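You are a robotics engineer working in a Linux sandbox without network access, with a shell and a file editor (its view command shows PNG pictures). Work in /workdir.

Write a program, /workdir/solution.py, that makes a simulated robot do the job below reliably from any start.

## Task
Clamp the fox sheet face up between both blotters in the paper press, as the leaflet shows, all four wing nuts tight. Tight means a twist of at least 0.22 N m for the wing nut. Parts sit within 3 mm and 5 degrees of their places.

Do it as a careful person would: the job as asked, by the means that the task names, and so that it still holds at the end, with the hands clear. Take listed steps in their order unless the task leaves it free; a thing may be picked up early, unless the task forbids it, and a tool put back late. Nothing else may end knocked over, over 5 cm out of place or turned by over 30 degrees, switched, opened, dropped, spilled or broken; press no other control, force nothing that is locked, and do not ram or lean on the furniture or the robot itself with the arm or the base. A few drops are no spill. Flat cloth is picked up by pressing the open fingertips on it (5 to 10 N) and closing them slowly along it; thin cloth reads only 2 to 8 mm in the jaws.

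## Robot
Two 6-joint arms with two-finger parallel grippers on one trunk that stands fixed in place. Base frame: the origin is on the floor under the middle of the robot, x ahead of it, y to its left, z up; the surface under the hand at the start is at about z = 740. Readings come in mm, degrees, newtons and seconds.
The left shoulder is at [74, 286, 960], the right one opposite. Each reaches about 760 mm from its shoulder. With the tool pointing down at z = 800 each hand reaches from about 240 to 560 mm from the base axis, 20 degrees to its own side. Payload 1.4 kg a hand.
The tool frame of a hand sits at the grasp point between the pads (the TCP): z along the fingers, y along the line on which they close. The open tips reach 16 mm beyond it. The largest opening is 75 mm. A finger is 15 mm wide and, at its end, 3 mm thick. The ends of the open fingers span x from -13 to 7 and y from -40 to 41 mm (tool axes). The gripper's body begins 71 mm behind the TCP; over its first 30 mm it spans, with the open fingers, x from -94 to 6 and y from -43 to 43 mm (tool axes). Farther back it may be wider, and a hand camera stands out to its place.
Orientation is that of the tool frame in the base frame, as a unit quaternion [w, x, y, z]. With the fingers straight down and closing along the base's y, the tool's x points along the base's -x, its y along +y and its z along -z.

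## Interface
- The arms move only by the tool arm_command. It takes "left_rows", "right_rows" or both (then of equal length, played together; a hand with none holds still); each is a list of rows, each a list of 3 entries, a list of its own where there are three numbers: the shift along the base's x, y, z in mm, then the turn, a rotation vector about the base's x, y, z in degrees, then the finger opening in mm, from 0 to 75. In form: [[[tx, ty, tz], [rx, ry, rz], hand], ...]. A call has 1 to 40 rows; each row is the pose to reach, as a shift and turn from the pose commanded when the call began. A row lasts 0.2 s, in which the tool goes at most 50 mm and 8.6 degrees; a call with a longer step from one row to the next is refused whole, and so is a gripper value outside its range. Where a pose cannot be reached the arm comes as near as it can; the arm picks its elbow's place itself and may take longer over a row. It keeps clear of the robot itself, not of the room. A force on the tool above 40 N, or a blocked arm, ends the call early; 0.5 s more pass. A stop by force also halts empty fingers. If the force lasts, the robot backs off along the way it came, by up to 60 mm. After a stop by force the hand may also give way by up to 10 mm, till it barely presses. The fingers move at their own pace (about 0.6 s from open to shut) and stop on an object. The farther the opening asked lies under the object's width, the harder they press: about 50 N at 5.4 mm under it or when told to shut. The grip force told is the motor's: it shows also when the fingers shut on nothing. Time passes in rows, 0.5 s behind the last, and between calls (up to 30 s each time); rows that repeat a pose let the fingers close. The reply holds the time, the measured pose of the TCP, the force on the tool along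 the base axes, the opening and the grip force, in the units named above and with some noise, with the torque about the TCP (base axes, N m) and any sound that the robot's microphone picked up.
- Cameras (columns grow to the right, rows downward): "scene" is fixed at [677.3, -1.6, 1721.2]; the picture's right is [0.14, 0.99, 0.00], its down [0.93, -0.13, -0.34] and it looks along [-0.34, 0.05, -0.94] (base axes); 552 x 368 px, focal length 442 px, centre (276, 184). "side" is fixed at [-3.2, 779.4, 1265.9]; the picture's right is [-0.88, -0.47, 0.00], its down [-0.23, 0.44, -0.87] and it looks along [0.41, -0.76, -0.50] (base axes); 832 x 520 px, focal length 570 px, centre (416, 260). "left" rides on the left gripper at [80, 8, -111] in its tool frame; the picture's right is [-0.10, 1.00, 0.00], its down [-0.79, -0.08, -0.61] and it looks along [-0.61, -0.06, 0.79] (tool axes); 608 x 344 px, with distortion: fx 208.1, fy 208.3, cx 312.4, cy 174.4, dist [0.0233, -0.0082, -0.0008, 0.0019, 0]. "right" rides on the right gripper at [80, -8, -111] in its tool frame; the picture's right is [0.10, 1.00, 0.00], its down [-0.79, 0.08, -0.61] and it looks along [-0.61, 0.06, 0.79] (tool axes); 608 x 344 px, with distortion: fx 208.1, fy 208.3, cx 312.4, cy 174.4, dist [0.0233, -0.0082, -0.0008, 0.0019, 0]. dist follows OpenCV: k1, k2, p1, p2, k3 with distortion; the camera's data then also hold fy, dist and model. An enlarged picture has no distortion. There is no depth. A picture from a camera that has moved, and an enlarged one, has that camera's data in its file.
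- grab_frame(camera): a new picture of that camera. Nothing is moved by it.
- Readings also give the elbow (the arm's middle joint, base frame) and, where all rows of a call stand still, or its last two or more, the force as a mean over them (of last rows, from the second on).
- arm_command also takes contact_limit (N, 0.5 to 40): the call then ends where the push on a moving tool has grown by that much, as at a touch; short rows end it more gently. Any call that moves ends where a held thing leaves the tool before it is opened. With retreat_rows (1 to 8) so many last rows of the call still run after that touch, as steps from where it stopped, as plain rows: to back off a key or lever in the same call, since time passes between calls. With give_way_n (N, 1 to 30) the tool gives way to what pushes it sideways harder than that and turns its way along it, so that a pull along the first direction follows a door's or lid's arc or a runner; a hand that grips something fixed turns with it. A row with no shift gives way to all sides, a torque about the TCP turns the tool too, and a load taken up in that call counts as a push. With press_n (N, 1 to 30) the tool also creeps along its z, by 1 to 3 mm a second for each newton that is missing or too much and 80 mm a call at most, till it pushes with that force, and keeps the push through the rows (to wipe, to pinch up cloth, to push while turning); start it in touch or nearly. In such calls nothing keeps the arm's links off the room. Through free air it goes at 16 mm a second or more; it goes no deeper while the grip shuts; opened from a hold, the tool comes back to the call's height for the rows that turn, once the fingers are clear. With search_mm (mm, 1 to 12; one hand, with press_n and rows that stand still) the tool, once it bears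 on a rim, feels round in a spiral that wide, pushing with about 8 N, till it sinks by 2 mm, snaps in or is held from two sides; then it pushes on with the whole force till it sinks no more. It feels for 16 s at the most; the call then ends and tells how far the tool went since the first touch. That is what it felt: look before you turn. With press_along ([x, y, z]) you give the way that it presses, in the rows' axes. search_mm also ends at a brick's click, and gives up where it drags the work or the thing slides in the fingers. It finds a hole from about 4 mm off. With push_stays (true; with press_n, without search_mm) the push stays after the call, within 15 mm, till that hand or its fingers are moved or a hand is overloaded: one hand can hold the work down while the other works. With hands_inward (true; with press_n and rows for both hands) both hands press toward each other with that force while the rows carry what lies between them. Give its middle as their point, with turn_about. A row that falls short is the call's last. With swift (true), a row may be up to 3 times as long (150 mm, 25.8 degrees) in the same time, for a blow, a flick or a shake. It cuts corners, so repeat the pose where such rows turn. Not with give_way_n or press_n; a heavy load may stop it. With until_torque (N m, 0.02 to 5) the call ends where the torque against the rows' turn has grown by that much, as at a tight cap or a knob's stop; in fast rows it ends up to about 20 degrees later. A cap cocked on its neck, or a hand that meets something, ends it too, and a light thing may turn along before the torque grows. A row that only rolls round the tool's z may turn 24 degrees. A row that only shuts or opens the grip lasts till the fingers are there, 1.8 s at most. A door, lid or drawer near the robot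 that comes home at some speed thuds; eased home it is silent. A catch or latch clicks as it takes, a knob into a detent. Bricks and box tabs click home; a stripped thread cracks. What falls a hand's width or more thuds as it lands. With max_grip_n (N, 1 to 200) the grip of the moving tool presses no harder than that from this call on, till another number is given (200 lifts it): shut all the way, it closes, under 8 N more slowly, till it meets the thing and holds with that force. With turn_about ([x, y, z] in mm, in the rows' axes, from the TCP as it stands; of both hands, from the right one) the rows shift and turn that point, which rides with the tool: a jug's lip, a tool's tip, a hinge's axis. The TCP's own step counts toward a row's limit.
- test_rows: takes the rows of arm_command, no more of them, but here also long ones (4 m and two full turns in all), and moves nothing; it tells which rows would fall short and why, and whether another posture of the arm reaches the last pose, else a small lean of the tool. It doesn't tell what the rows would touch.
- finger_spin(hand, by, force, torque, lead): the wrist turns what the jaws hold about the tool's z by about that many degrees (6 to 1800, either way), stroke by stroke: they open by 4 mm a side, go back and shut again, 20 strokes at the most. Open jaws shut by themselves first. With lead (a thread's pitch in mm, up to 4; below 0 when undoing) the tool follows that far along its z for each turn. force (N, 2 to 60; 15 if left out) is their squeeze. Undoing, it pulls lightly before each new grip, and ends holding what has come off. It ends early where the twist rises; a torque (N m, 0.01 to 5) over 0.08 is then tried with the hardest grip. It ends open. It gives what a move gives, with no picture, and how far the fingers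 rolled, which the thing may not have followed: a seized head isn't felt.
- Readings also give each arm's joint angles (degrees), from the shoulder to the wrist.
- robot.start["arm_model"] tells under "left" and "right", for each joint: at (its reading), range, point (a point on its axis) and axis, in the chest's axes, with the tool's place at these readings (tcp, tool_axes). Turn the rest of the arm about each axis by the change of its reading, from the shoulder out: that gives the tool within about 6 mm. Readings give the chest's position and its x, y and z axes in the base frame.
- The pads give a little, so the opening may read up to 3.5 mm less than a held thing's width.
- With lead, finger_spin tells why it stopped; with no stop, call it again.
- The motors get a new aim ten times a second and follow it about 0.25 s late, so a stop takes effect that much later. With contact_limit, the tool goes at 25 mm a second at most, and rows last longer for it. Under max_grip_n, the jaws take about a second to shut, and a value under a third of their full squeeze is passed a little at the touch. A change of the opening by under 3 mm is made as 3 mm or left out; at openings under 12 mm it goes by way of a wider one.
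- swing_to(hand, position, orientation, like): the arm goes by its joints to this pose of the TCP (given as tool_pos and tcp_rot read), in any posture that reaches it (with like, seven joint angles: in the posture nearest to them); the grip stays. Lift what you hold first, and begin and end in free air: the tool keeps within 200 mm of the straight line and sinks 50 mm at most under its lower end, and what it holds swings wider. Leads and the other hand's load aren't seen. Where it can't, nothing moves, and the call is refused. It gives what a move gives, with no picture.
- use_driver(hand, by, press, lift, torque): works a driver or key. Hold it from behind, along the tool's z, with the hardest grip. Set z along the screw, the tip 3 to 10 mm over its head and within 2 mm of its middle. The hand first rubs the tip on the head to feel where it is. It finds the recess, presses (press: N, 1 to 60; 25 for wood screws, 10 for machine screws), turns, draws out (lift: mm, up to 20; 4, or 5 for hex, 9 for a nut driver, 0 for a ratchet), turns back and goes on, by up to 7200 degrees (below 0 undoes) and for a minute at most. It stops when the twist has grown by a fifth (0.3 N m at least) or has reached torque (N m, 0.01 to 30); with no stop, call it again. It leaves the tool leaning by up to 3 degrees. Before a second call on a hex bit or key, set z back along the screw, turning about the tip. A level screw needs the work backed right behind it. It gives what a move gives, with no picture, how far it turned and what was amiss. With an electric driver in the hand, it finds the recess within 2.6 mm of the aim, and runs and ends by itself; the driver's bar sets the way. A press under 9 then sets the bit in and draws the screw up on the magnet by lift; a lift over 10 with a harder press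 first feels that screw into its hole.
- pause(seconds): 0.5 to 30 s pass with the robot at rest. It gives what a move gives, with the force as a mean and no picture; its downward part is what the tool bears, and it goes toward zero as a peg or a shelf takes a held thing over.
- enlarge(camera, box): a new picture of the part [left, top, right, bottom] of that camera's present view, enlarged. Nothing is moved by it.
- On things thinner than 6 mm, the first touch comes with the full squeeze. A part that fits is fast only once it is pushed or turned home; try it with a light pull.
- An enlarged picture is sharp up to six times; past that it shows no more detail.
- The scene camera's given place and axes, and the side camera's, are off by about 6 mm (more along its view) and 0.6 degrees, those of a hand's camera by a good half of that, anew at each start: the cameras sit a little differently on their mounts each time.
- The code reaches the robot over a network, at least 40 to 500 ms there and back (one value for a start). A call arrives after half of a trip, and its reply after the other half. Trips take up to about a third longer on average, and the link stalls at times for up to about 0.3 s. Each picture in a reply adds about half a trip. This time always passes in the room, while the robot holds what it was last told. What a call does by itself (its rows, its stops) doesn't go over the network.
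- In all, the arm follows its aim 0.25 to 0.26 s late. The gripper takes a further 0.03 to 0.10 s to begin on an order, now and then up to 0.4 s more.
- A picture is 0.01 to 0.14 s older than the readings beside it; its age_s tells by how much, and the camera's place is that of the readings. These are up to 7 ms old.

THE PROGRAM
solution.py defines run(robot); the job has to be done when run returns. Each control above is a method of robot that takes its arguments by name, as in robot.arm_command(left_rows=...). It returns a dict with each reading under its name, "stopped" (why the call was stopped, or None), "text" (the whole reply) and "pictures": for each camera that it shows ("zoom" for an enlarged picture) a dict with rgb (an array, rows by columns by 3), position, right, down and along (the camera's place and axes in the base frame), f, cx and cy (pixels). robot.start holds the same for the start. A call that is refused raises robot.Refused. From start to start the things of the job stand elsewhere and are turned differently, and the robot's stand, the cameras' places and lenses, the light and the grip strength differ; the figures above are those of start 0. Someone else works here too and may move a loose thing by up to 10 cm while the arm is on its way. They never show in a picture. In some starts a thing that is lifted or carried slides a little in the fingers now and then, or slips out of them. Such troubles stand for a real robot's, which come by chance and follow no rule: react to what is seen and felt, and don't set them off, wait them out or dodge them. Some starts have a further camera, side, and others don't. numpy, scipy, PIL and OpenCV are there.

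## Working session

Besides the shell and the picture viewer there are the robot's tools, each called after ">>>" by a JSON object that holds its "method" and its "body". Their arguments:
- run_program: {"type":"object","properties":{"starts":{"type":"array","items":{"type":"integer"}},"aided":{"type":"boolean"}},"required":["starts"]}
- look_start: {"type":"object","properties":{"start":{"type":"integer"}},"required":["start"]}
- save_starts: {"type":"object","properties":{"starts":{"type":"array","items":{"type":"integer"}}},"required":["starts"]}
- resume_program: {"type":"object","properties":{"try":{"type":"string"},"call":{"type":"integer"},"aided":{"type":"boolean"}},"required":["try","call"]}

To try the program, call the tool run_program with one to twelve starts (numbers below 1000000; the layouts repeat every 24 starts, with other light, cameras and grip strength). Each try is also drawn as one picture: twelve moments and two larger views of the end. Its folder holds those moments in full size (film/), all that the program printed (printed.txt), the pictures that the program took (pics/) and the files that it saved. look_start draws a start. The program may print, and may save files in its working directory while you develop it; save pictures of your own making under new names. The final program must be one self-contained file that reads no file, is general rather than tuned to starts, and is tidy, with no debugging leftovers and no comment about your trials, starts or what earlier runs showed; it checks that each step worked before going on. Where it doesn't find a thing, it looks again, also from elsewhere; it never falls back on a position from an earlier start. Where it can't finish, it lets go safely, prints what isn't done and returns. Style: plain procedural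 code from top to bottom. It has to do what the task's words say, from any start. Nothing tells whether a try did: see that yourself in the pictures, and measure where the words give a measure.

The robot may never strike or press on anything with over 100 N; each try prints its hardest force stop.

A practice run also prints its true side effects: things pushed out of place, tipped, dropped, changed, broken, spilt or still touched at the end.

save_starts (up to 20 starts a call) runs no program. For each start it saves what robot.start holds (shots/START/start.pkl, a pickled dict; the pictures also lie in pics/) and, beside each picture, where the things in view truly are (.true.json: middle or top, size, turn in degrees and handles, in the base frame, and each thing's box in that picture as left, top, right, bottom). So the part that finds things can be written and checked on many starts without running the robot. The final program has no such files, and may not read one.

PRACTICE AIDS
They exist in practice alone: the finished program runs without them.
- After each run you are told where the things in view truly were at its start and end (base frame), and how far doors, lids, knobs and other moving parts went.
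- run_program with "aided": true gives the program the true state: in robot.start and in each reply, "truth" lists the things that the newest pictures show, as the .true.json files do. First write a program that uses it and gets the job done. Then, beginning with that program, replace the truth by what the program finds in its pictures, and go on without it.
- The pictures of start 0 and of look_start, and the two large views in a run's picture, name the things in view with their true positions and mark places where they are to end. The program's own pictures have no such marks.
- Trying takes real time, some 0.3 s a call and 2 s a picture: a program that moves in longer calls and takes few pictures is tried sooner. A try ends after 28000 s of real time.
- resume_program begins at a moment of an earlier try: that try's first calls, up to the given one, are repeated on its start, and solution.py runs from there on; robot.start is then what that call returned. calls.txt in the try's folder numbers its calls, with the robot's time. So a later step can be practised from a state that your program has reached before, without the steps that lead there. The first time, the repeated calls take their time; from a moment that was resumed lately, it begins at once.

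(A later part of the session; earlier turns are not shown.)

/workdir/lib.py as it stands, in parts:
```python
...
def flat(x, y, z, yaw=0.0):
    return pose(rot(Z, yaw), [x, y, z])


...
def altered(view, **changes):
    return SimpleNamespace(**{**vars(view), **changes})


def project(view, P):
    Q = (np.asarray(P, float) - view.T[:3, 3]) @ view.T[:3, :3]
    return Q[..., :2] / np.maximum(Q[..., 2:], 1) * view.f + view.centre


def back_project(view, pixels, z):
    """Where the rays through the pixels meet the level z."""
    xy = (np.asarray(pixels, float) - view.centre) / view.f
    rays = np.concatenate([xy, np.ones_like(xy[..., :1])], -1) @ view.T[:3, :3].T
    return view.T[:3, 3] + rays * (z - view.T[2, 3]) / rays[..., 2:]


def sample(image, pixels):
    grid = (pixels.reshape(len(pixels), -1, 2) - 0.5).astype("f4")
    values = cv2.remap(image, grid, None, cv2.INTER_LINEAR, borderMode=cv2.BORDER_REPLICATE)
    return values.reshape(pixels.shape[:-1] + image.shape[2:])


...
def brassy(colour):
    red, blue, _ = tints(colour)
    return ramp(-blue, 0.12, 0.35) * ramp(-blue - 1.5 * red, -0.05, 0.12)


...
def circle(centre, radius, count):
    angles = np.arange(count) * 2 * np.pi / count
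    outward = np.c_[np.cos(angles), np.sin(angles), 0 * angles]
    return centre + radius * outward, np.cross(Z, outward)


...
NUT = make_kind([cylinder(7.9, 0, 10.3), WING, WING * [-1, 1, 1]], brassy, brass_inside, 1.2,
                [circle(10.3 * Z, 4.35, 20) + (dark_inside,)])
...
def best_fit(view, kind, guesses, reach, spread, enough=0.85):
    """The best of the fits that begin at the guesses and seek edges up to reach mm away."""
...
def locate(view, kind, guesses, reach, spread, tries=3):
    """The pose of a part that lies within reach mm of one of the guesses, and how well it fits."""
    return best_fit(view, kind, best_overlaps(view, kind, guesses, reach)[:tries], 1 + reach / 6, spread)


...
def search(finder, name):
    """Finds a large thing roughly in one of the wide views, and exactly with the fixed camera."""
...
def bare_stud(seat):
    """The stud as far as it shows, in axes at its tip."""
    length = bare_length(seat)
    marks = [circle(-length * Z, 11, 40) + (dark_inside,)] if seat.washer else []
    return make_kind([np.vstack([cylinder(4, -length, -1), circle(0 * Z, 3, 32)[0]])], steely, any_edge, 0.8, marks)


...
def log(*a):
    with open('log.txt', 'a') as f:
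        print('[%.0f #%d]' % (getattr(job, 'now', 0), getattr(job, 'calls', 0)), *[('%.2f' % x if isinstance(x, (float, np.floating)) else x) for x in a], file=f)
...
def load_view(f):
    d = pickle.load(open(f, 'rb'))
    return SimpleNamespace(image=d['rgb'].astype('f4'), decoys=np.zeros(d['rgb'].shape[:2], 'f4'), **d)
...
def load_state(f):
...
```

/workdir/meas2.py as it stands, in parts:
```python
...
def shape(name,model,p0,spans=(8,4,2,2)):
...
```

```bash
cd /workdir && sed -n 1,62p src/e_survey.py; echo ...; sed -n 195,377p src/e_survey.py; sed -n 1,150p src/m_steps.py
```

```text
# ---------------------------------------------------------------- finding the things

MAP = np.stack(np.meshgrid(np.arange(180, 820, 2.0), np.arange(-600, 820, 2.0), indexing="ij"), -1)
# Where the sheets stand in their rack, in the order in which they are laid.
SLOTS = [(BLOTTER, 2, 67), (FOX, 49, 57.5), (BLOTTER, -48, 67)]


def new_part(kind, T, state="loose"):
    return SimpleNamespace(kind=kind, T=T, state=state, offset=np.zeros(3))


def box_of(part):
    return part.T @ flat(*part.kind.middle), part.kind.half


def obstacles():
    """Boxes (pose, half sizes) round everything that the arms must keep clear of."""
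    if not job.surveyed:
        return {"unknown": (flat(750, 0, 750), (500, 1200, 130))}
    boxes = {"trunk": (np.eye(4), TRUNK),
             "table": (job.board @ flat(200, 0, -58), (410, 1200, 50)),
             "board": (job.board @ flat(0, 0, -20), (*BOARD, 20)),
             "leaflet": (job.board @ pose(rot(Y, 31), [255, 60, 120]), (6, 270, 165)),
             "shirts": (job.board @ flat(100, -850, 40), (250, 380, 60)),
             "base": (job.base @ flat(0, 0, -11), (*PRESS, 11)),
             "rack": (job.rack @ flat(0, 0, 14), (50, 70, 14))}
    for i, stud in enumerate(STUDS):
        boxes["stud%d" % i] = (job.base @ flat(*stud + STUD_HEIGHT / 2 * Z), (4, 4, STUD_HEIGHT / 2))
    if job.plate.state != "held":
        boxes["plate"] = (job.plate.T @ flat(0, 0, PLATE_THICK / 2), (*PRESS, PLATE_THICK / 2))
        boxes["handle"] = (job.plate.T @ flat(0, 0, HANDLE_TOP / 2), (*HANDLE, HANDLE_TOP / 2))
    for part in job.sheets + job.washers + job.nuts:
        if part.state != "held":
            boxes[name_of(part)] = box_of(part)
    return boxes


def name_of(part):
    return "handle" if part is job.plate else "part%d" % id(part)


def map_points(z):
    return np.dstack([MAP, np.full(MAP.shape[:2], z)])


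def top_down(view, z):
    """The view drawn as a map of the level z, and which of the map's cells it shows."""
    return sample(view.image, project(view, map_points(z))), in_sight(view, map_points(z))


def masked_mean(values, mask, kernel):
    total, weight = (cv2.filter2D(a.astype("f4"), -1, kernel.astype("f4"), borderType=cv2.BORDER_CONSTANT)
                     for a in (values * mask, mask))
    return total / np.maximum(weight, 0.5 * kernel.sum())


def peaks(score, apart, count):
    """Map cells of the highest scores, at least so many mm apart."""
    score, cells = score.copy(), []
    for _ in range(count):
        cell = np.unravel_index(score.argmax(), score.shape)
        if score[cell] > 0:
...
    """The pose of a part that is turned as R and rests on the level with its middle over the point."""
    T = pose(R, point - R @ kind.middle)
    return shifted(T, (level - apply(T, np.vstack(kind.body))[:, 2].min()) * Z)


def resting_poses(kind, point):
    """Groups of the ways in which a nut or a washer can lie at this place, the likeliest first."""
    levels = sorted({float(floor_at(point, margin)) for margin in (-14, 14)}, reverse=True)
    if kind is NUT:
        return [[resting(kind, rot(Z, yaw) @ rot(X, -tilt), point, level)
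                 for tilt in tilts for yaw in range(0, 360 if tilt % 180 else 180, 15)]
                for level in levels for tilts in ((0, 90), (121, 180))]
    poses = [resting(kind, np.eye(3), point, level) for level in levels]
    local = apply(inv(job.board), point)
    for axis in np.flatnonzero(np.abs(np.abs(local[:2]) - BOARD) < 14):
        across = np.cross(Z, job.board[:3, axis] * np.sign(local[axis]))
        poses += [pose(rot(across, tilt), [*point[:2], BOARD_Z + 1.5]) for tilt in (22, 40)]
    on_rim = [rot(Z, yaw) @ rot(X, 90) for yaw in range(0, 180, 15)]
    return [poses, [resting(kind, R, point, level) for level in levels for R in on_rim]]


def press_in_front(view, point):
    """The body of the press, if that can hide a part which stands beside it at this point."""
    eye, spot = apply(inv(job.base), [view.T[:3, 3], point])[:, :2]
    beside = np.abs(spot) > PRESS
    if not beside.any() or (beside & (eye * np.sign(spot) > PRESS)).any():
        return []
    return [apply(job.base, block(PRESS, -17, (stack_height(3) + PLATE_THICK) * job.closed))]


def locate_small(view, kind, point, reach, likely=()):
    """The pose of a nut or a washer near the point, and how well it fits both the view and what it rests on.

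    A hand's camera knows its own height less well than the fixed one, so it also goes by the part's apparent size.
    """
    def rated(guess, spread):
        T, found = best_fit(view, kind, [guess], 1 + reach / 6, spread)
        body = apply(T, np.vstack(kind.body))
        sunk, floating = (floor_at(body, -3) - body[:, 2]).max(), (body[:, 2] - floor_at(body, 3)).min()
        return T, found - 0.3 * ramp(max(sunk, floating) - doubt, 0, 4)

    view.screens = view.screens + press_in_front(view, point)
    give = 4 if kind is NUT else 2 if floor_at(point, -14) == floor_at(point, 14) else 10
    doubt, depth, levels = (3, 1.5, [0]) if view.T[2, 3] > 1400 else (18, 5, [0, -10, 10])
    best = (None, -1.0)
    for guesses in [[shifted(T, z * Z)] for T in likely for z in levels] + resting_poses(kind, point):
        for guess in best_overlaps(view, kind, guesses, reach)[:4] + guesses[:1]:
            T, found = rated(guess, [20, 20, depth if tilt_of(guess) < 150 else 1.5, give, give, 15])
            best = (T, found) if found > best[1] + 0.03 else best
            if best[1] > 0.85:
                break
        if best[1] > 0.85:
            break
    else:
        leaning, found = rated(best[0], [20, 20, 2 * depth, 20, 20, 15])
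        best = (leaning, found) if found > best[1] + 0.12 else best
    fit(view, best[0], kind, [0.01] * 6, [2])  # DEV
    return (best[0] @ pose(FLIP, 0 * Z), best[1]) if kind is WASHER and tilt_of(best[0]) > 110 else best


def credit(view, kind, T):
    """How far a fit counts: a streak of shade has the shape of a washer on its rim, but runs on beyond its ends."""
    if kind is NUT or tilt_of(T) < 55:
        return 1.0
    along = unit(np.cross(T[:3, 2], Z))
    patches = T[:3, 3] + np.outer([-16, 16, -7, 7], along)[:, None] + box_points((2, 2, 0), 2)
    colours = sample(view.image, project(view, patches)).mean(1)
    return 0.55 + 0.25 * ramp(contrast(colours[:2], colours[2:]).min(), 0.08, 0.25)


def plainly_seen(sightings):
    return [T for T, found in sightings if found > 0.7]


def find_small(view, look, kind, sightings, on_plate):
    """Adds to the sightings (pose, fit) the nuts or washers that the view shows, each rated by a closer look."""
    z = job.plate.T[2, 3] + PLATE_THICK + 6 if on_plate else BOARD_Z + 6
    image, shown = top_down(view, z)
    shown &= ~hidden_by_things(view, z, on_plate) & (over_plate(map_points(z)) == on_plate)
    radius = np.hypot(*np.mgrid[-30:31:2, -30:31:2])
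    inner = 10 if kind is WASHER else 14
    values = kind.likeness(image)
    score = (masked_mean(values, shown, radius < inner)
             - masked_mean(values, shown, (radius > inner + 4) & (radius < inner + 12)))
    if kind is WASHER and not on_plate:
        score *= 1 - ramp(cv2.blur(brassy(image).astype("f4"), (9, 9)), 0.05, 0.2)
    ahead = apply(inv(job.board), map_points(z))[..., 0]
    allowed = shown & over_board(map_points(z), 130) & (ahead > -BOARD[0] - 45) & (ahead < BOARD[0] + 22)
    for cell in peaks((score - 0.08) * allowed, 20, 14):
        known = plainly_seen(sightings)
        if len(known) >= 4 or any(np.linalg.norm(MAP[cell] - apply(T, kind.middle)[:2]) < 14 for T in known):
            continue
        point = np.r_[MAP[cell], z]
        close = look(point, 35)
        T, found = locate_small(close, kind, point, 14)
        found *= credit(close, kind, T)
        show("small", close, MAP[cell], score[cell], T[:3, 3], tilt_of(T), found)  # DEV
        same = [np.linalg.norm((T - other)[:3, 3]) < 12 for other, _ in sightings]
        if found > max([0.55] + [rival[1] for rival in itertools.compress(sightings, same)]):
            sightings[:] = [sighting for sighting, replaced in zip(sightings, same) if not replaced] + [(T, found)]


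def viewpoints():
    """Wide views of the board, each with a way to look closer: from the fixed camera, then from the hands."""
    for _ in range(2):
        yield scene_view(whole_board(100), 0), scene_view
    for arm, y in ((job.arms[0], 430), (job.arms[0], 130), (job.arms[1], -130), (job.arms[1], -330)):
        if not arm.held:
            travel(arm, pose(pointing_down(0, -3), [335, y, 925]), 75)
            yield hand_view(arm, whole_board(100), 0), lambda points, pad: hand_view(arm, points, pad)
            park(arm)


def search(finder, name):
    """Finds a large thing roughly in one of the wide views, and exactly with the fixed camera."""
    for view, _ in viewpoints():
        for arm in job.arms:
            park(arm)
        T = finder(view)
        if T is not None:
            return T
    raise Trouble("the %s was not found" % name)


def search_small(kind, parts, everywhere):
    """Finds the loose washers or nuts anew; where more are sighted than there can be, the plainest count."""
    parts[:] = [part for part in parts if part.state != "loose"]
    sightings = [(part.T, np.inf) for part in parts]
    for view, look in viewpoints():
        for on_plate in (False, True):
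            if len(plainly_seen(sightings)) < 4:
                find_small(view, look, kind, sightings, on_plate)
        if len(plainly_seen(sightings)) >= 4 or not everywhere:
            break
    sightings.sort(key=lambda sighting: -sighting[1])
    parts += [new_part(kind, T) for T, _ in sightings[len(parts):4]]


def press_parts():
    return [part for part in job.sheets + [job.plate] + job.washers + job.nuts if part.state in ("laid", "on")]


def press_is_at(base):
    """Notes a new place of the base and of all that is on it; the base looks the same from both ends."""
    base = base @ flat(0, 0, 0, 180 * (base[:3, 0] @ job.base[:3, 0] < 0))
    for part in press_parts():
        part.T = base @ inv(job.base) @ part.T
    job.base = base


def level_camera():
    """Finds the board and the base, and corrects the fixed camera so that the base is level and at its height."""
    find_board(scene_view(map_points(BOARD_Z)[::30, ::30], 0))
    base = search(find_base, "press base")
    job.base = levelled(base, BASE_Z)
    job.scene_pose = job.base @ inv(base) @ job.scene_pose
    find_board(scene_view(whole_board(100), 0))


def survey():
    """Finds all the things where they are now."""
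    for arm in job.arms:
        park(arm)
    if job.base is None:
        level_camera()
    elif job.plate.state == "laid":
        plate = levelled(search(find_plate, "press"), BASE_Z)
        press_is_at(plate)
    else:
        press_is_at(levelled(search(find_base, "press base"), BASE_Z))
    if job.plate.state == "loose":
        job.plate.T = search(find_plate, "plate")
    if job.sheets[2].state == "racked":
        job.rack = search(find_rack, "rack of sheets")
    for i, sheet in enumerate(job.sheets):
        sheet.T = slot_pose(job.rack, i) if sheet.state == "racked" else sheet.T
    if job.closed:
        check_studs()
    search_small(WASHER, job.washers, job.plate.state == "laid")
    search_small(NUT, job.nuts, job.plate.state == "laid")
    job.surveyed = True


# ---------------------------------------------------------------- the steps of the job

def loose(parts):
    return [part for part in parts if part.state == "loose"]


def in_the_way(target):
    """The loose parts that the press would meet on its way to the target."""
    if np.linalg.norm(between(job.base, target)) < 1:
        return []
    return [part for part in loose(job.washers + job.nuts) if off_path(target, part.T[:3, 3]) < 16 + part.kind.half[0]]


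def plan_washer(target):
    """The best way to bring a flat washer straight to a bare stud, or None; those in the press's way go first."""
    options, first = [], [name_of(part) for part in in_the_way(target)]
    for arm, lean in itertools.product(job.arms, (SPIN_LEAN, 0, 22)):
        takes = [best_grip(arm, part, lean) + (part,) for part in loose(job.washers) if lies_flat(part)]
        puts = [best_approach(arm, seat, lean) + (seat,) for seat in job.seats if not seat.washer]
        for (take_room, turn, part), (put_room, yaw, seat) in itertools.product(takes, puts):
            if take_room > 0 and put_room > 3:
                rating = min(take_room, put_room, 8) - abs(lean - SPIN_LEAN) / 6 + 20 * (name_of(part) in first)
                options.append((rating + whim(), arm, part, turn, lean, seat, yaw))
    return max(options, key=lambda o: o[0])[1:] if options else None


def bring_press():
    """Looks afresh at the press's way to its working place; clears a part off that way, or else tows the press."""
    survey()
    target = working_place()
    if in_the_way(target):
        move_small(in_the_way(target), [], target)
    elif target is not job.base:
        tow_press(target)


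def put_washers():
    for _ in range(20):
        bare = [seat for seat in job.seats if not seat.washer]
        if not bare:
            rel("blotter", "press plate", "spacer washer"); snapshot("washers")  # DEV
            return
        if not loose(job.washers):
            raise Trouble("a washer was not found")
        target = working_place()
        option = plan_washer(target)
        takers = [arm for arm in job.arms if any(best_approach(arm, seat, SPIN_LEAN)[0] > 3 for seat in bare)]
        if option:
            arm, part, turn, lean, seat, yaw = option
            log("WASHER", arm.name, part.T[:3, 3], turn, lean, seat.index, yaw)  # DEV
            if pick_small(arm, part, turn, lean):
                fit_washer(arm, seat, yaw)
        elif target is job.base or takers and (in_the_way(target) or not all(map(lies_flat, loose(job.washers)))):
            first = [name_of(part) for part in in_the_way(target)]
            washers = sorted(loose(job.washers), key=lambda washer: (name_of(washer) not in first, lies_flat(washer)))
            move_small(washers, takers, target)
        else:
            bring_press()
    raise Trouble("the washers are not all on")


def plan_nut():
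    """The best way to bring a standing nut straight to a stud that has none, or None."""
    options = []
    for seat in job.seats:
        for arm in [] if seat.nut else spinners(seat):
            for part in filter(lies_flat, loose(job.nuts)):
                room, turn = best_grip(arm, part, SPIN_LEAN)
                if room > 0:
                    rating = min(room, 6) + min(spin_room(arm, seat), 10) / 2 - part.T[1, 3] / 1000 + whim()
                    options.append((rating, arm, part, turn, seat))
    return max(options, key=lambda o: o[0])[1:] if options else None


def bring_nut(bare):
    """Starts a nut on a stud or, where none lies ready for that, moves one to where it can be taken to the bare one."""
    option = plan_nut()
    if option:
        arm, part, turn, seat = option
        log("NUT", arm.name, part.T[:3, 3], turn, seat.index)  # DEV
        if pick_small(arm, part, turn, SPIN_LEAN):
            start_nut(arm, seat)
    else:
        move_small(sorted(loose(job.nuts), key=lambda nut: -nut.T[1, 3] - 30 * whim()), spinners(bare), job.base)


def put_nuts():
    for _ in range(30):
        target = working_place()
        started = [seat for seat in job.seats if seat.nut and not seat.down]
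        bare = [seat for seat in job.seats if not seat.nut]
        if target is not job.base:
            bring_press()
        elif started:
            seat = started[0]
            run_down(min(spinners(seat), key=lambda arm: np.linalg.norm(tool_pose(arm)[:3, 3] - stud_tip(seat))), seat)
            rel("blotter", "fox sheet"); snapshot("down%d" % sum(seat.down for seat in job.seats))  # DEV
        elif not bare:
            return
        elif not loose(job.nuts):
            raise Trouble("a nut was not found")
        else:
            bring_nut(bare[0])
    raise Trouble("the nuts are not all on")


def tighten_nuts():
    """Goes round crosswise until none of the nuts gives any more at the full twist, which may turn the press too."""
    for _ in range(10):
        for arm in job.arms:
            park(arm)
        see_press(swivelled(job.base, (0, -4, -8)), 30)
        for seat in job.seats:
            if not spinners(seat):
                bring_press()
            elif not seat.tight:
                tight, went = tighten(max(spinners(seat), key=lambda arm: arm.side), seat)
                for other in job.seats:
                    other.tight = tight and (other is seat or other.tight and went < 12)
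                rel("blotter", "press plate")  # DEV
        if all(seat.tight for seat in job.seats):
            snapshot("tight")  # DEV
            return
    raise Trouble("the nuts are not all tight")


def return_press():
    for shift, turn in ((5, 3), (8, 5), (20, 10)):
        way = between(job.base, job.base if job.home is None else job.home)
        if np.linalg.norm(way[:2]) < shift and abs(way[5]) < turn:
            return
        slide_press(job.home)
    raise Trouble("the press is not back at its place")


def calibrate_arms():
    for arm in job.arms:
        if not arm.calibrated:
            calibrate(arm)
    snapshot("cal")  # DEV


# ---------------------------------------------------------------- recovery

def put_away(arm):
    """Sets a held washer or nut down on a free spot."""
    part = arm.held
    checked(rise(arm, 35))
    T = plan_setting_down(arm, part, arm.hold, righting_lean(part.kind, arm.hold)[0], [], job.base)
    if T is None:
```

```bash
cd /workdir && cat > t71.py <<'EOF'
from off import *
import glob,sys,re,pickle
out=[]
for d in sorted(sum([glob.glob('runs/%s_start*'%a) for a in sys.argv[1:]],[])):
    L=open(d+'/log.txt').read().splitlines(); washer=False
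    for i,l in enumerate(L):
        if 'snapshot washers' in l: washer=True
        m=re.search(r' (\d+_stud) \[([^\]]*)\] ([\d.]+)',l)
        if m:
            fine='trim' in L[i-2]
            v=pickle.load(open(d+'/dbg/'+m[1]+'.pkl','rb'))
            out.append((d,m[1],washer,fine,float(m[3]),np.array(m[2].split(),float),np.percentile(v['rgb'][...,2],97)))
pickle.dump(out,open('t71.pkl','wb'))
f=np.array([o[4] for o in out]);b=np.array([o[6] for o in out]);fine=np.array([o[3] for o in out])
for lo,hi in((0,35),(35,50),(50,70),(70,100),(100,300)):
    for fi in (0,1):
        s=(b>=lo)&(b<hi)&(fine==fi)
        if s.any(): print(lo,hi,'fine' if fi else 'wide',s.sum(),'median %.2f  <0.5: %d  <0.35: %d'%(np.median(f[s]),(f[s]<0.5).sum(),(f[s]<0.35).sum()))
EOF
python3 t71.py 060 061 064 074 076
cat > t72.py <<'EOF'
from off import *
import glob,sys,re,os
rows=[]
for d in sorted(sum([glob.glob('runs/%s_start*'%a) for a in sys.argv[1:]],[])):
    for l in open(d+'/log.txt'):
        m=re.search(r' (\d+_census) (\d) ([\d.]+)',l)
        if m:
            v=load_view(d+'/dbg/'+m[1]+'.pkl'); rows.append((d,m[1],float(m[3]),v))
print(len(rows))
import pickle
pickle.dump([(d,n,b) for d,n,b,v in rows],open('t72.pkl','wb'))
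EOF
python3 t72.py 060 061 064 074 076; grep -n "^NUT\b\|^NUT =" -B8 -A6 src/d_shapes.py
```

```text
0 35 wide 4 median 0.65  <0.5: 1  <0.35: 1
0 35 fine 13 median 0.46  <0.5: 7  <0.35: 3
35 50 wide 3 median 0.77  <0.5: 0  <0.35: 0
35 50 fine 3 median 0.61  <0.5: 1  <0.35: 1
50 70 wide 3 median 0.80  <0.5: 0  <0.35: 0
50 70 fine 7 median 0.89  <0.5: 0  <0.35: 0
70 100 wide 53 median 0.84  <0.5: 0  <0.35: 0
70 100 fine 171 median 0.80  <0.5: 2  <0.35: 0
100 300 wide 475 median 0.85  <0.5: 7  <0.35: 6
100 300 fine 858 median 0.89  <0.5: 29  <0.35: 0
1168
71-    """A kind of part: convex pieces, the look of its outline, and edges marked on its top."""
72-    points = np.vstack(body)
73-    return SimpleNamespace(body=body, likeness=likeness, rule=rule, step=step, marks=marks,
74-                           middle=(points.max(0) + points.min(0)) / 2, half=np.ptp(points, axis=0) / 2)
75-
76-
77-WING = np.array([[x, y, z] for y in (-1.8, 1.8) for x, z in
78-                 ((5.9, 2.3), (13.2, 4.4), (19.8, 12.6), (17.3, 20.2), (11.6, 20.2), (6.1, 10.1))])
79:NUT = make_kind([cylinder(7.9, 0, 10.3), WING, WING * [-1, 1, 1]], brassy, brass_inside, 1.2,
80-                [circle(10.3 * Z, 4.35, 20) + (dark_inside,)])
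81-WASHER = make_kind([cylinder(11, -4, 4)], darkness, grey_inside, 1.5, [circle(4 * Z, 4.4, 20) + (any_edge,)])
82-COVERED_WASHER = make_kind(WASHER.body, darkness, dark_on_wood, 1)
83-PLATE = make_kind([block(PRESS, 0, PLATE_THICK), block(HANDLE, PLATE_THICK, HANDLE_TOP)], woody, any_edge, 8,
84-                  [circle(stud + PLATE_THICK * Z, 5, 12) + (dark_inside,) for stud in STUDS])
85-COVERED_PLATE = make_kind(PLATE.body, woody, any_edge, 8)
```

```bash
cd /workdir && cat > t73.py <<'EOF'
from off import *
import pickle
out=pickle.load(open('t71.pkl','rb'))
show=lambda *a,**k:None
def fs(view,seat,tip,reach,gain,extra):
    if gain: view=altered(view,image=view.image*np.clip(gain/np.percentile(view.image[...,2],97),1,3.5))
    kind, spread = bare_stud(seat), [reach, reach, 0.4, 0.01, 0.01, 0.01]
    T, found = locate(view, kind, [flat(*tip)], reach, spread)
    if found < 0.8 and reach > 5:
        guesses = [flat(*tip + np.multiply(d, 0.7 * reach)) for d in itertools.product((0, -1, 1), (0, -1, 1), [0])]
        T, found = max((T, found), locate(view, kind, guesses, 0.4 * reach, spread, 9), key=lambda result: result[1])
    elif found<0.8 and extra:
        T, found = max((T, found), best_fit(view, kind, [flat(*tip)], 1.5, spread), key=lambda result: result[1])
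    return '%5.1f %5.1f %.2f'%(*(T[:3,3]-tip)[:2],found)
load_state('runs/076_start150/state_washers.pkl')
for d,n,washer,fine,found,dv,b in out:
    if b<50 or found<0.42:
        v=load_view(d+'/dbg/'+n+'.pkl'); seat=SimpleNamespace(washer=washer or None)
        r=3 if fine else 18
        print(d[9:],n,int(washer),'f' if fine else 'w','b%3d'%b,' | '.join(fs(v,seat,v.guess,r,g,e) for g,e in((0,0),(0,1),(90,0),(90,1))))
EOF
python3 t73.py
```

```text
Traceback (most recent call last):
  File "/workdir/t73.py", line 20, in <module>
    print(d[9:],n,int(washer),'f' if fine else 'w','b%3d'%b,' | '.join(fs(v,seat,v.guess,r,g,e) for g,e in((0,0),(0,1),(90,0),(90,1))))
                                                            ~~~~~~~~~~^^^^^^^^^^^^^^^^^^^^^^^^^^^^^^^^^^^^^^^^^^^^^^^^^^^^^^^^^^^^^^^^
  File "/workdir/t73.py", line 20, in <genexpr>
    print(d[9:],n,int(washer),'f' if fine else 'w','b%3d'%b,' | '.join(fs(v,seat,v.guess,r,g,e) for g,e in((0,0),(0,1),(90,0),(90,1))))
                                                                                 ^^^^^^^
AttributeError: 'types.SimpleNamespace' object has no attribute 'guess'
```

```bash
cd /workdir && sed -i "s|        r=3 if fine else 18|        r=3 if fine else 18\n        if not hasattr(v,'guess'): continue|" t73.py && python3 t73.py
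```

```text
start101 393_stud 1 f b127   0.5   0.2 0.38 |   0.4   0.2 0.45 |   0.5   0.2 0.38 |   0.4   0.2 0.45
start113 160_stud 0 w b131 -16.1   8.1 0.35 | -16.1   8.1 0.35 | -16.1   8.1 0.35 | -16.1   8.1 0.35
start138 209_stud 1 f b125   0.8   0.4 0.41 |   0.2   0.4 0.47 |   0.8   0.4 0.41 |   0.2   0.4 0.47
start150 112_stud 0 w b 28  -9.0   4.9 0.59 |  -9.0   4.9 0.59 |  -4.8   2.0 0.96 |  -4.8   2.0 0.96
start150 114_stud 0 f b 29  -1.8   1.3 0.33 |   0.4  -0.1 0.42 |   4.6  -2.7 0.74 |   4.6  -2.7 0.74
start150 116_stud 0 f b 28   0.3  -0.4 0.34 |   0.3  -0.4 0.34 |   3.0  -1.9 0.55 |   3.0  -1.9 0.55
start150 118_stud 0 f b 25   0.1  -0.6 0.46 |   0.1  -0.6 0.46 |   4.9  -3.5 0.78 |   4.9  -3.5 0.78
start150 120_stud 0 f b 29   1.6  -0.6 0.42 |  -0.6   0.3 0.43 |   4.7  -3.0 0.77 |   4.7  -3.0 0.77
start150 122_stud 0 f b 30   3.7  -2.5 0.81 |   3.7  -2.5 0.81 |   3.7  -2.5 0.81 |   3.7  -2.5 0.81
start150 124_stud 0 f b 28  -4.0   0.7 0.41 |   0.0  -0.4 0.81 |   0.7  -0.8 0.97 |   0.7  -0.8 0.97
start150 170_stud 0 w b 28   7.1  -4.2 0.35 |   7.1  -4.2 0.35 |  -3.9   2.6 0.77 |  -3.9   2.6 0.77
start150 197_stud 0 w b 30   4.9  -2.4 0.37 |   4.9  -2.4 0.37 |  -4.2   3.3 0.73 |  -4.2   3.3 0.73
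start150 202_stud 0 w b 29  -0.4   0.9 0.70 |  -0.4   0.9 0.70 |  -0.4   0.9 0.78 |  -0.4   0.9 0.78
start150 204_stud 0 f b 29  -0.9  -1.0 0.91 |  -0.9  -1.0 0.91 |  -0.9  -1.0 0.94 |  -0.9  -1.0 0.94
start150 206_stud 0 f b 29   0.1  -0.1 0.92 |   0.1  -0.1 0.92 |   0.2  -0.2 0.96 |   0.2  -0.2 0.96
start150 211_stud 0 w b 44  -7.5   3.7 0.53 |  -7.5   3.7 0.53 |  -1.9   2.2 1.00 |  -1.9   2.2 1.00
start150 213_stud 0 f b 30  -4.8  -1.1 0.28 |  -4.8  -1.1 0.28 |   4.7  -1.9 0.75 |   4.7  -1.9 0.75
start150 229_stud 0 w b 48  -2.9   1.2 1.00 |  -2.9   1.2 1.00 |  -2.9   1.2 1.00 |  -2.9   1.2 1.00
start150 231_stud 0 f b 33   0.8  -0.4 1.00 |   0.8  -0.4 1.00 |   0.8  -0.4 1.00 |   0.8  -0.4 1.00
start150 255_stud 1 w b 45  -3.7   0.4 0.77 |  -3.7   0.4 0.77 |  -3.7   0.4 0.79 |  -3.7   0.4 0.79
start150 257_stud 1 f b 32   0.4  -0.1 0.61 |   0.4  -0.1 0.61 |   0.4  -0.1 0.66 |   0.4  -0.1 0.69
start150 259_stud 1 f b 31  -0.5  -1.2 0.40 |  -0.2   0.3 0.65 |  -0.2   0.4 0.73 |  -0.2   0.4 0.73
start150 261_stud 1 f b 32   0.7   1.6 0.62 |   0.7   1.6 0.62 |   0.7   1.5 0.62 |   0.7   1.5 0.62
start150 263_stud 1 f b 36   0.4   0.2 0.61 |   0.4   0.2 0.61 |   0.4   0.2 0.64 |   0.4   0.2 0.64
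start150 280_stud 1 f b 48   1.2  -0.2 0.69 |   1.2  -0.2 0.70 |   1.2  -0.2 0.74 |   1.2  -0.2 0.74
start150 282_stud 1 f b 43   1.8  -4.5 0.24 |   0.1   0.2 0.58 |   0.1   0.2 0.63 |   0.1   0.2 0.63
```

```bash
cd /workdir && cat > t74.py <<'EOF'
from off import *
import pickle
rows=pickle.load(open('t72.pkl','rb'))
R=[]
for d,n,b in rows:
    v=load_view(d+'/dbg/'+n+'.pkl')
    tip=back_project(v,np.array(v.image.shape[1::-1])/2,805.)
    hub=np.array([circle(tip+4*Z,r,48)[0] for r in (5.5,6.5)])
    br=brassy(sample(v.image,project(v,hub)))
    R.append((b,br.mean(),br.max(0).mean(),np.minimum(br.max(0)[:24],br.max(0)[24:]).mean()))
R=np.array(R);np.save('t74.npy',R)
for name,s in(('old<0.1',R[:,0]<0.1),('mid',(R[:,0]>=0.1)&(R[:,0]<=0.25)),('old>0.25',R[:,0]>0.25)):
    if s.any(): print(name,s.sum(),[np.round(np.percentile(R[s,k],[0,2,10,50,90,98,100]),2) for k in (1,2)])
odd=[i for i in range(len(R)) if (R[i,0]>0.25 and R[i,1]<0.5) or (R[i,0]<=0.25 and R[i,1]>0.1)]
for i in odd: print(rows[i][0][5:],rows[i][1],R[i])
EOF
python3 t74.py | head -50
```

```text
old<0.1 832 [array([0.  , 0.  , 0.  , 0.  , 0.  , 0.  , 0.02]), array([0.  , 0.  , 0.  , 0.  , 0.  , 0.  , 0.04])]
mid 20 [array([0.  , 0.  , 0.  , 0.  , 0.  , 0.01, 0.01]), array([0.  , 0.  , 0.  , 0.  , 0.  , 0.02, 0.03])]
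old>0.25 316 [array([0.  , 0.  , 0.24, 0.68, 1.  , 1.  , 1.  ]), array([0.  , 0.  , 0.29, 0.83, 1.  , 1.  , 1.  ])]
060_start85 460_census [0.65 0.42 0.59 0.35]
060_start90 311_census [0.62 0.43 0.49 0.21]
060_start90 312_census [0.61 0.12 0.16 0.03]
060_start90 313_census [0.5  0.05 0.1  0.  ]
060_start91 253_census [0.38 0.41 0.49 0.28]
060_start91 302_census [0.38 0.45 0.5  0.28]
060_start91 319_census [0.45 0.28 0.41 0.18]
060_start91 322_census [0.36 0.   0.   0.  ]
060_start91 332_census [0.48 0.29 0.41 0.16]
060_start91 345_census [0.58 0.36 0.49 0.29]
060_start91 346_census [0.5  0.26 0.3  0.  ]
060_start91 358_census [0.49 0.31 0.43 0.1 ]
060_start91 381_census [0.65 0.46 0.53 0.31]
060_start91 397_census [0.57 0.25 0.38 0.19]
060_start91 423_census [0.48 0.32 0.42 0.12]
060_start91 456_census [0.58 0.49 0.56 0.32]
060_start91 468_census [0.5  0.24 0.34 0.08]
060_start91 469_census [0.5  0.27 0.31 0.  ]
060_start91 481_census [0.55 0.33 0.45 0.18]
060_start92 256_census [0.5  0.44 0.48 0.38]
060_start92 257_census [0.75 0.45 0.52 0.38]
060_start92 259_census [0.5  0.28 0.3  0.01]
060_start93 335_census [0.5  0.47 0.58 0.46]
061_start103 198_census [0.88 0.49 0.58 0.37]
061_start107 286_census [0.78 0.07 0.14 0.08]
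061_start107 287_census [0.85 0.12 0.23 0.02]
064_start109 316_census [0.5  0.43 0.57 0.38]
064_start111 607_census [0.5  0.46 0.52 0.35]
064_start111 608_census [0.7  0.48 0.54 0.42]
064_start111 609_census [0.62 0.46 0.52 0.21]
064_start111 610_census [0.75 0.47 0.53 0.18]
064_start113 164_census [0.5 0.  0.  0. ]
064_start113 269_census [0.5  0.12 0.12 0.  ]
064_start113 270_census [0.5  0.28 0.29 0.  ]
064_start113 409_census [0.45 0.37 0.39 0.  ]
064_start113 411_census [0.51 0.41 0.43 0.  ]
064_start114 312_census [0.61 0.42 0.49 0.22]
064_start114 313_census [0.5  0.31 0.35 0.  ]
064_start114 314_census [0.5  0.43 0.49 0.29]
064_start114 315_census [0.5  0.44 0.47 0.14]
064_start115 308_census [0.88 0.11 0.12 0.04]
064_start116 334_census [0.98 0.4  0.5  0.3 ]
064_start116 379_census [1.   0.38 0.47 0.31]
064_start117 333_census [0.58 0.5  0.58 0.36]
064_start117 334_census [0.39 0.13 0.16 0.02]
064_start117 335_census [0.37 0.17 0.2  0.04]
074_start121 195_census [0.5  0.27 0.29 0.  ]
```

```bash
cd /workdir && cat > t74.py <<'EOF'
from off import *
import pickle
rows=pickle.load(open('t72.pkl','rb'))
R=[]
for d,n,b in rows:
    if b<0.1: R.append((b,0,0,0)); continue
    v=load_view(d+'/dbg/'+n+'.pkl')
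    tip=back_project(v,np.array(v.image.shape[1::-1])/2,805.)
    guesses=[flat(*tip-z*Z,yaw) for yaw in range(0,180,15) for z in (6,)]
    T,found=locate(v,NUT,guesses,5,[5,5,0.02,0.02,0.02,8])
    R.append((b,found,np.linalg.norm((T[:3,3]-tip)[:2]),0))
R=np.array(R);np.save('t74.npy',R)
for name,s in(('mid',(R[:,0]>=0.1)&(R[:,0]<=0.25)),('old>0.25',R[:,0]>0.25)):
    if s.any(): print(name,s.sum(),[np.round(np.percentile(R[s,k],[0,2,10,50,90,98,100]),2) for k in (1,2)])
odd=[i for i in range(len(R)) if (R[i,0]>0.25 and (R[i,1]<0.6 or R[i,2]>5)) or (0.1<=R[i,0]<=0.25 and R[i,1]>0.4)]
for i in odd: print(rows[i][0][5:],rows[i][1],R[i,:3])
EOF
time python3 t74.py | head -60
```

```text
mid 20 [array([0.  , 0.  , 0.  , 0.07, 0.12, 0.13, 0.14]), array([ 1.74,  2.35,  3.57,  6.39,  8.99, 10.5 , 11.19])]
old>0.25 316 [array([0.  , 0.  , 0.59, 0.9 , 0.96, 0.98, 0.99]), array([ 0.  ,  0.37,  0.77,  2.64,  6.65,  9.34, 14.18])]
060_start90 311_census [0.62 0.93 5.24]
060_start90 313_census [0.5  0.83 5.68]
060_start91 253_census [0.38 0.31 4.97]
060_start91 254_census [0.63 0.9  5.86]
060_start91 302_census [0.38 0.29 6.21]
060_start91 303_census [0.64 0.86 5.83]
060_start91 305_census [ 0.63  0.94 11.48]
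060_start91 319_census [0.45 0.   4.38]
060_start91 322_census [0.36 0.   1.  ]
060_start91 332_census [0.48 0.   1.63]
060_start91 345_census [0.58 0.   0.  ]
060_start91 346_census [0.5  0.83 6.93]
060_start91 358_census [0.49 0.   2.13]
060_start91 380_census [0.5  0.38 6.17]
060_start91 381_census [0.65 0.83 6.39]
060_start91 383_census [0.64 0.93 9.8 ]
060_start91 397_census [0.57 0.   3.27]
060_start91 423_census [0.48 0.   4.98]
060_start91 455_census [0.55 0.38 6.18]
060_start91 456_census [0.58 0.83 6.42]
060_start91 458_census [0.75 0.93 9.84]
060_start91 468_census [0.5  0.   1.25]
060_start91 469_census [0.5  0.86 6.89]
060_start91 481_census [0.55 0.   5.57]
060_start92 257_census [0.75 0.94 5.43]
060_start92 259_census [0.5  0.98 6.15]
064_start111 608_census [0.7 0.9 5.1]
064_start111 609_census [0.62 0.88 5.02]
064_start111 610_census [0.75 0.93 5.31]
064_start113 164_census [0.5  0.17 9.44]
064_start113 269_census [0.5  0.26 0.75]
064_start113 270_census [ 0.5   0.39 10.42]
064_start113 409_census [0.45 0.34 8.92]
064_start113 410_census [ 0.62  0.94 12.12]
064_start113 411_census [0.51 0.26 2.78]
064_start113 412_census [ 0.38  0.48 14.18]
064_start114 312_census [0.61 0.9  9.12]
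064_start114 313_census [0.5  0.85 8.53]
064_start114 314_census [0.5  0.87 8.34]
064_start114 315_census [0.5  0.99 8.4 ]
064_start115 308_census [0.88 0.6  1.49]
074_start121 195_census [0.5  0.97 7.17]
074_start121 196_census [0.62 0.87 6.72]
074_start121 197_census [0.5  0.87 6.41]
074_start121 293_census [0.5  0.98 8.06]
074_start121 294_census [0.5  0.86 6.98]
074_start121 295_census [0.5  0.91 6.67]
074_start121 296_census [0.62 0.95 8.32]
074_start123 357_census [0.5  0.92 5.56]
074_start123 358_census [0.6  0.84 6.91]
074_start123 359_census [0.54 0.81 7.26]
074_start123 360_census [0.5  0.83 5.33]
074_start133 301_census [0.5  0.89 5.25]
074_start133 302_census [0.88 0.78 5.4 ]
074_start137 374_census [0.77 0.59 1.9 ]
076_start142 556_census [0.66 0.86 6.37]
076_start142 557_census [0.62 0.98 6.08]
076_start142 558_census [0.67 0.82 5.35]
real	0m34.653s
user	0m33.753s
sys	0m0.918s
```

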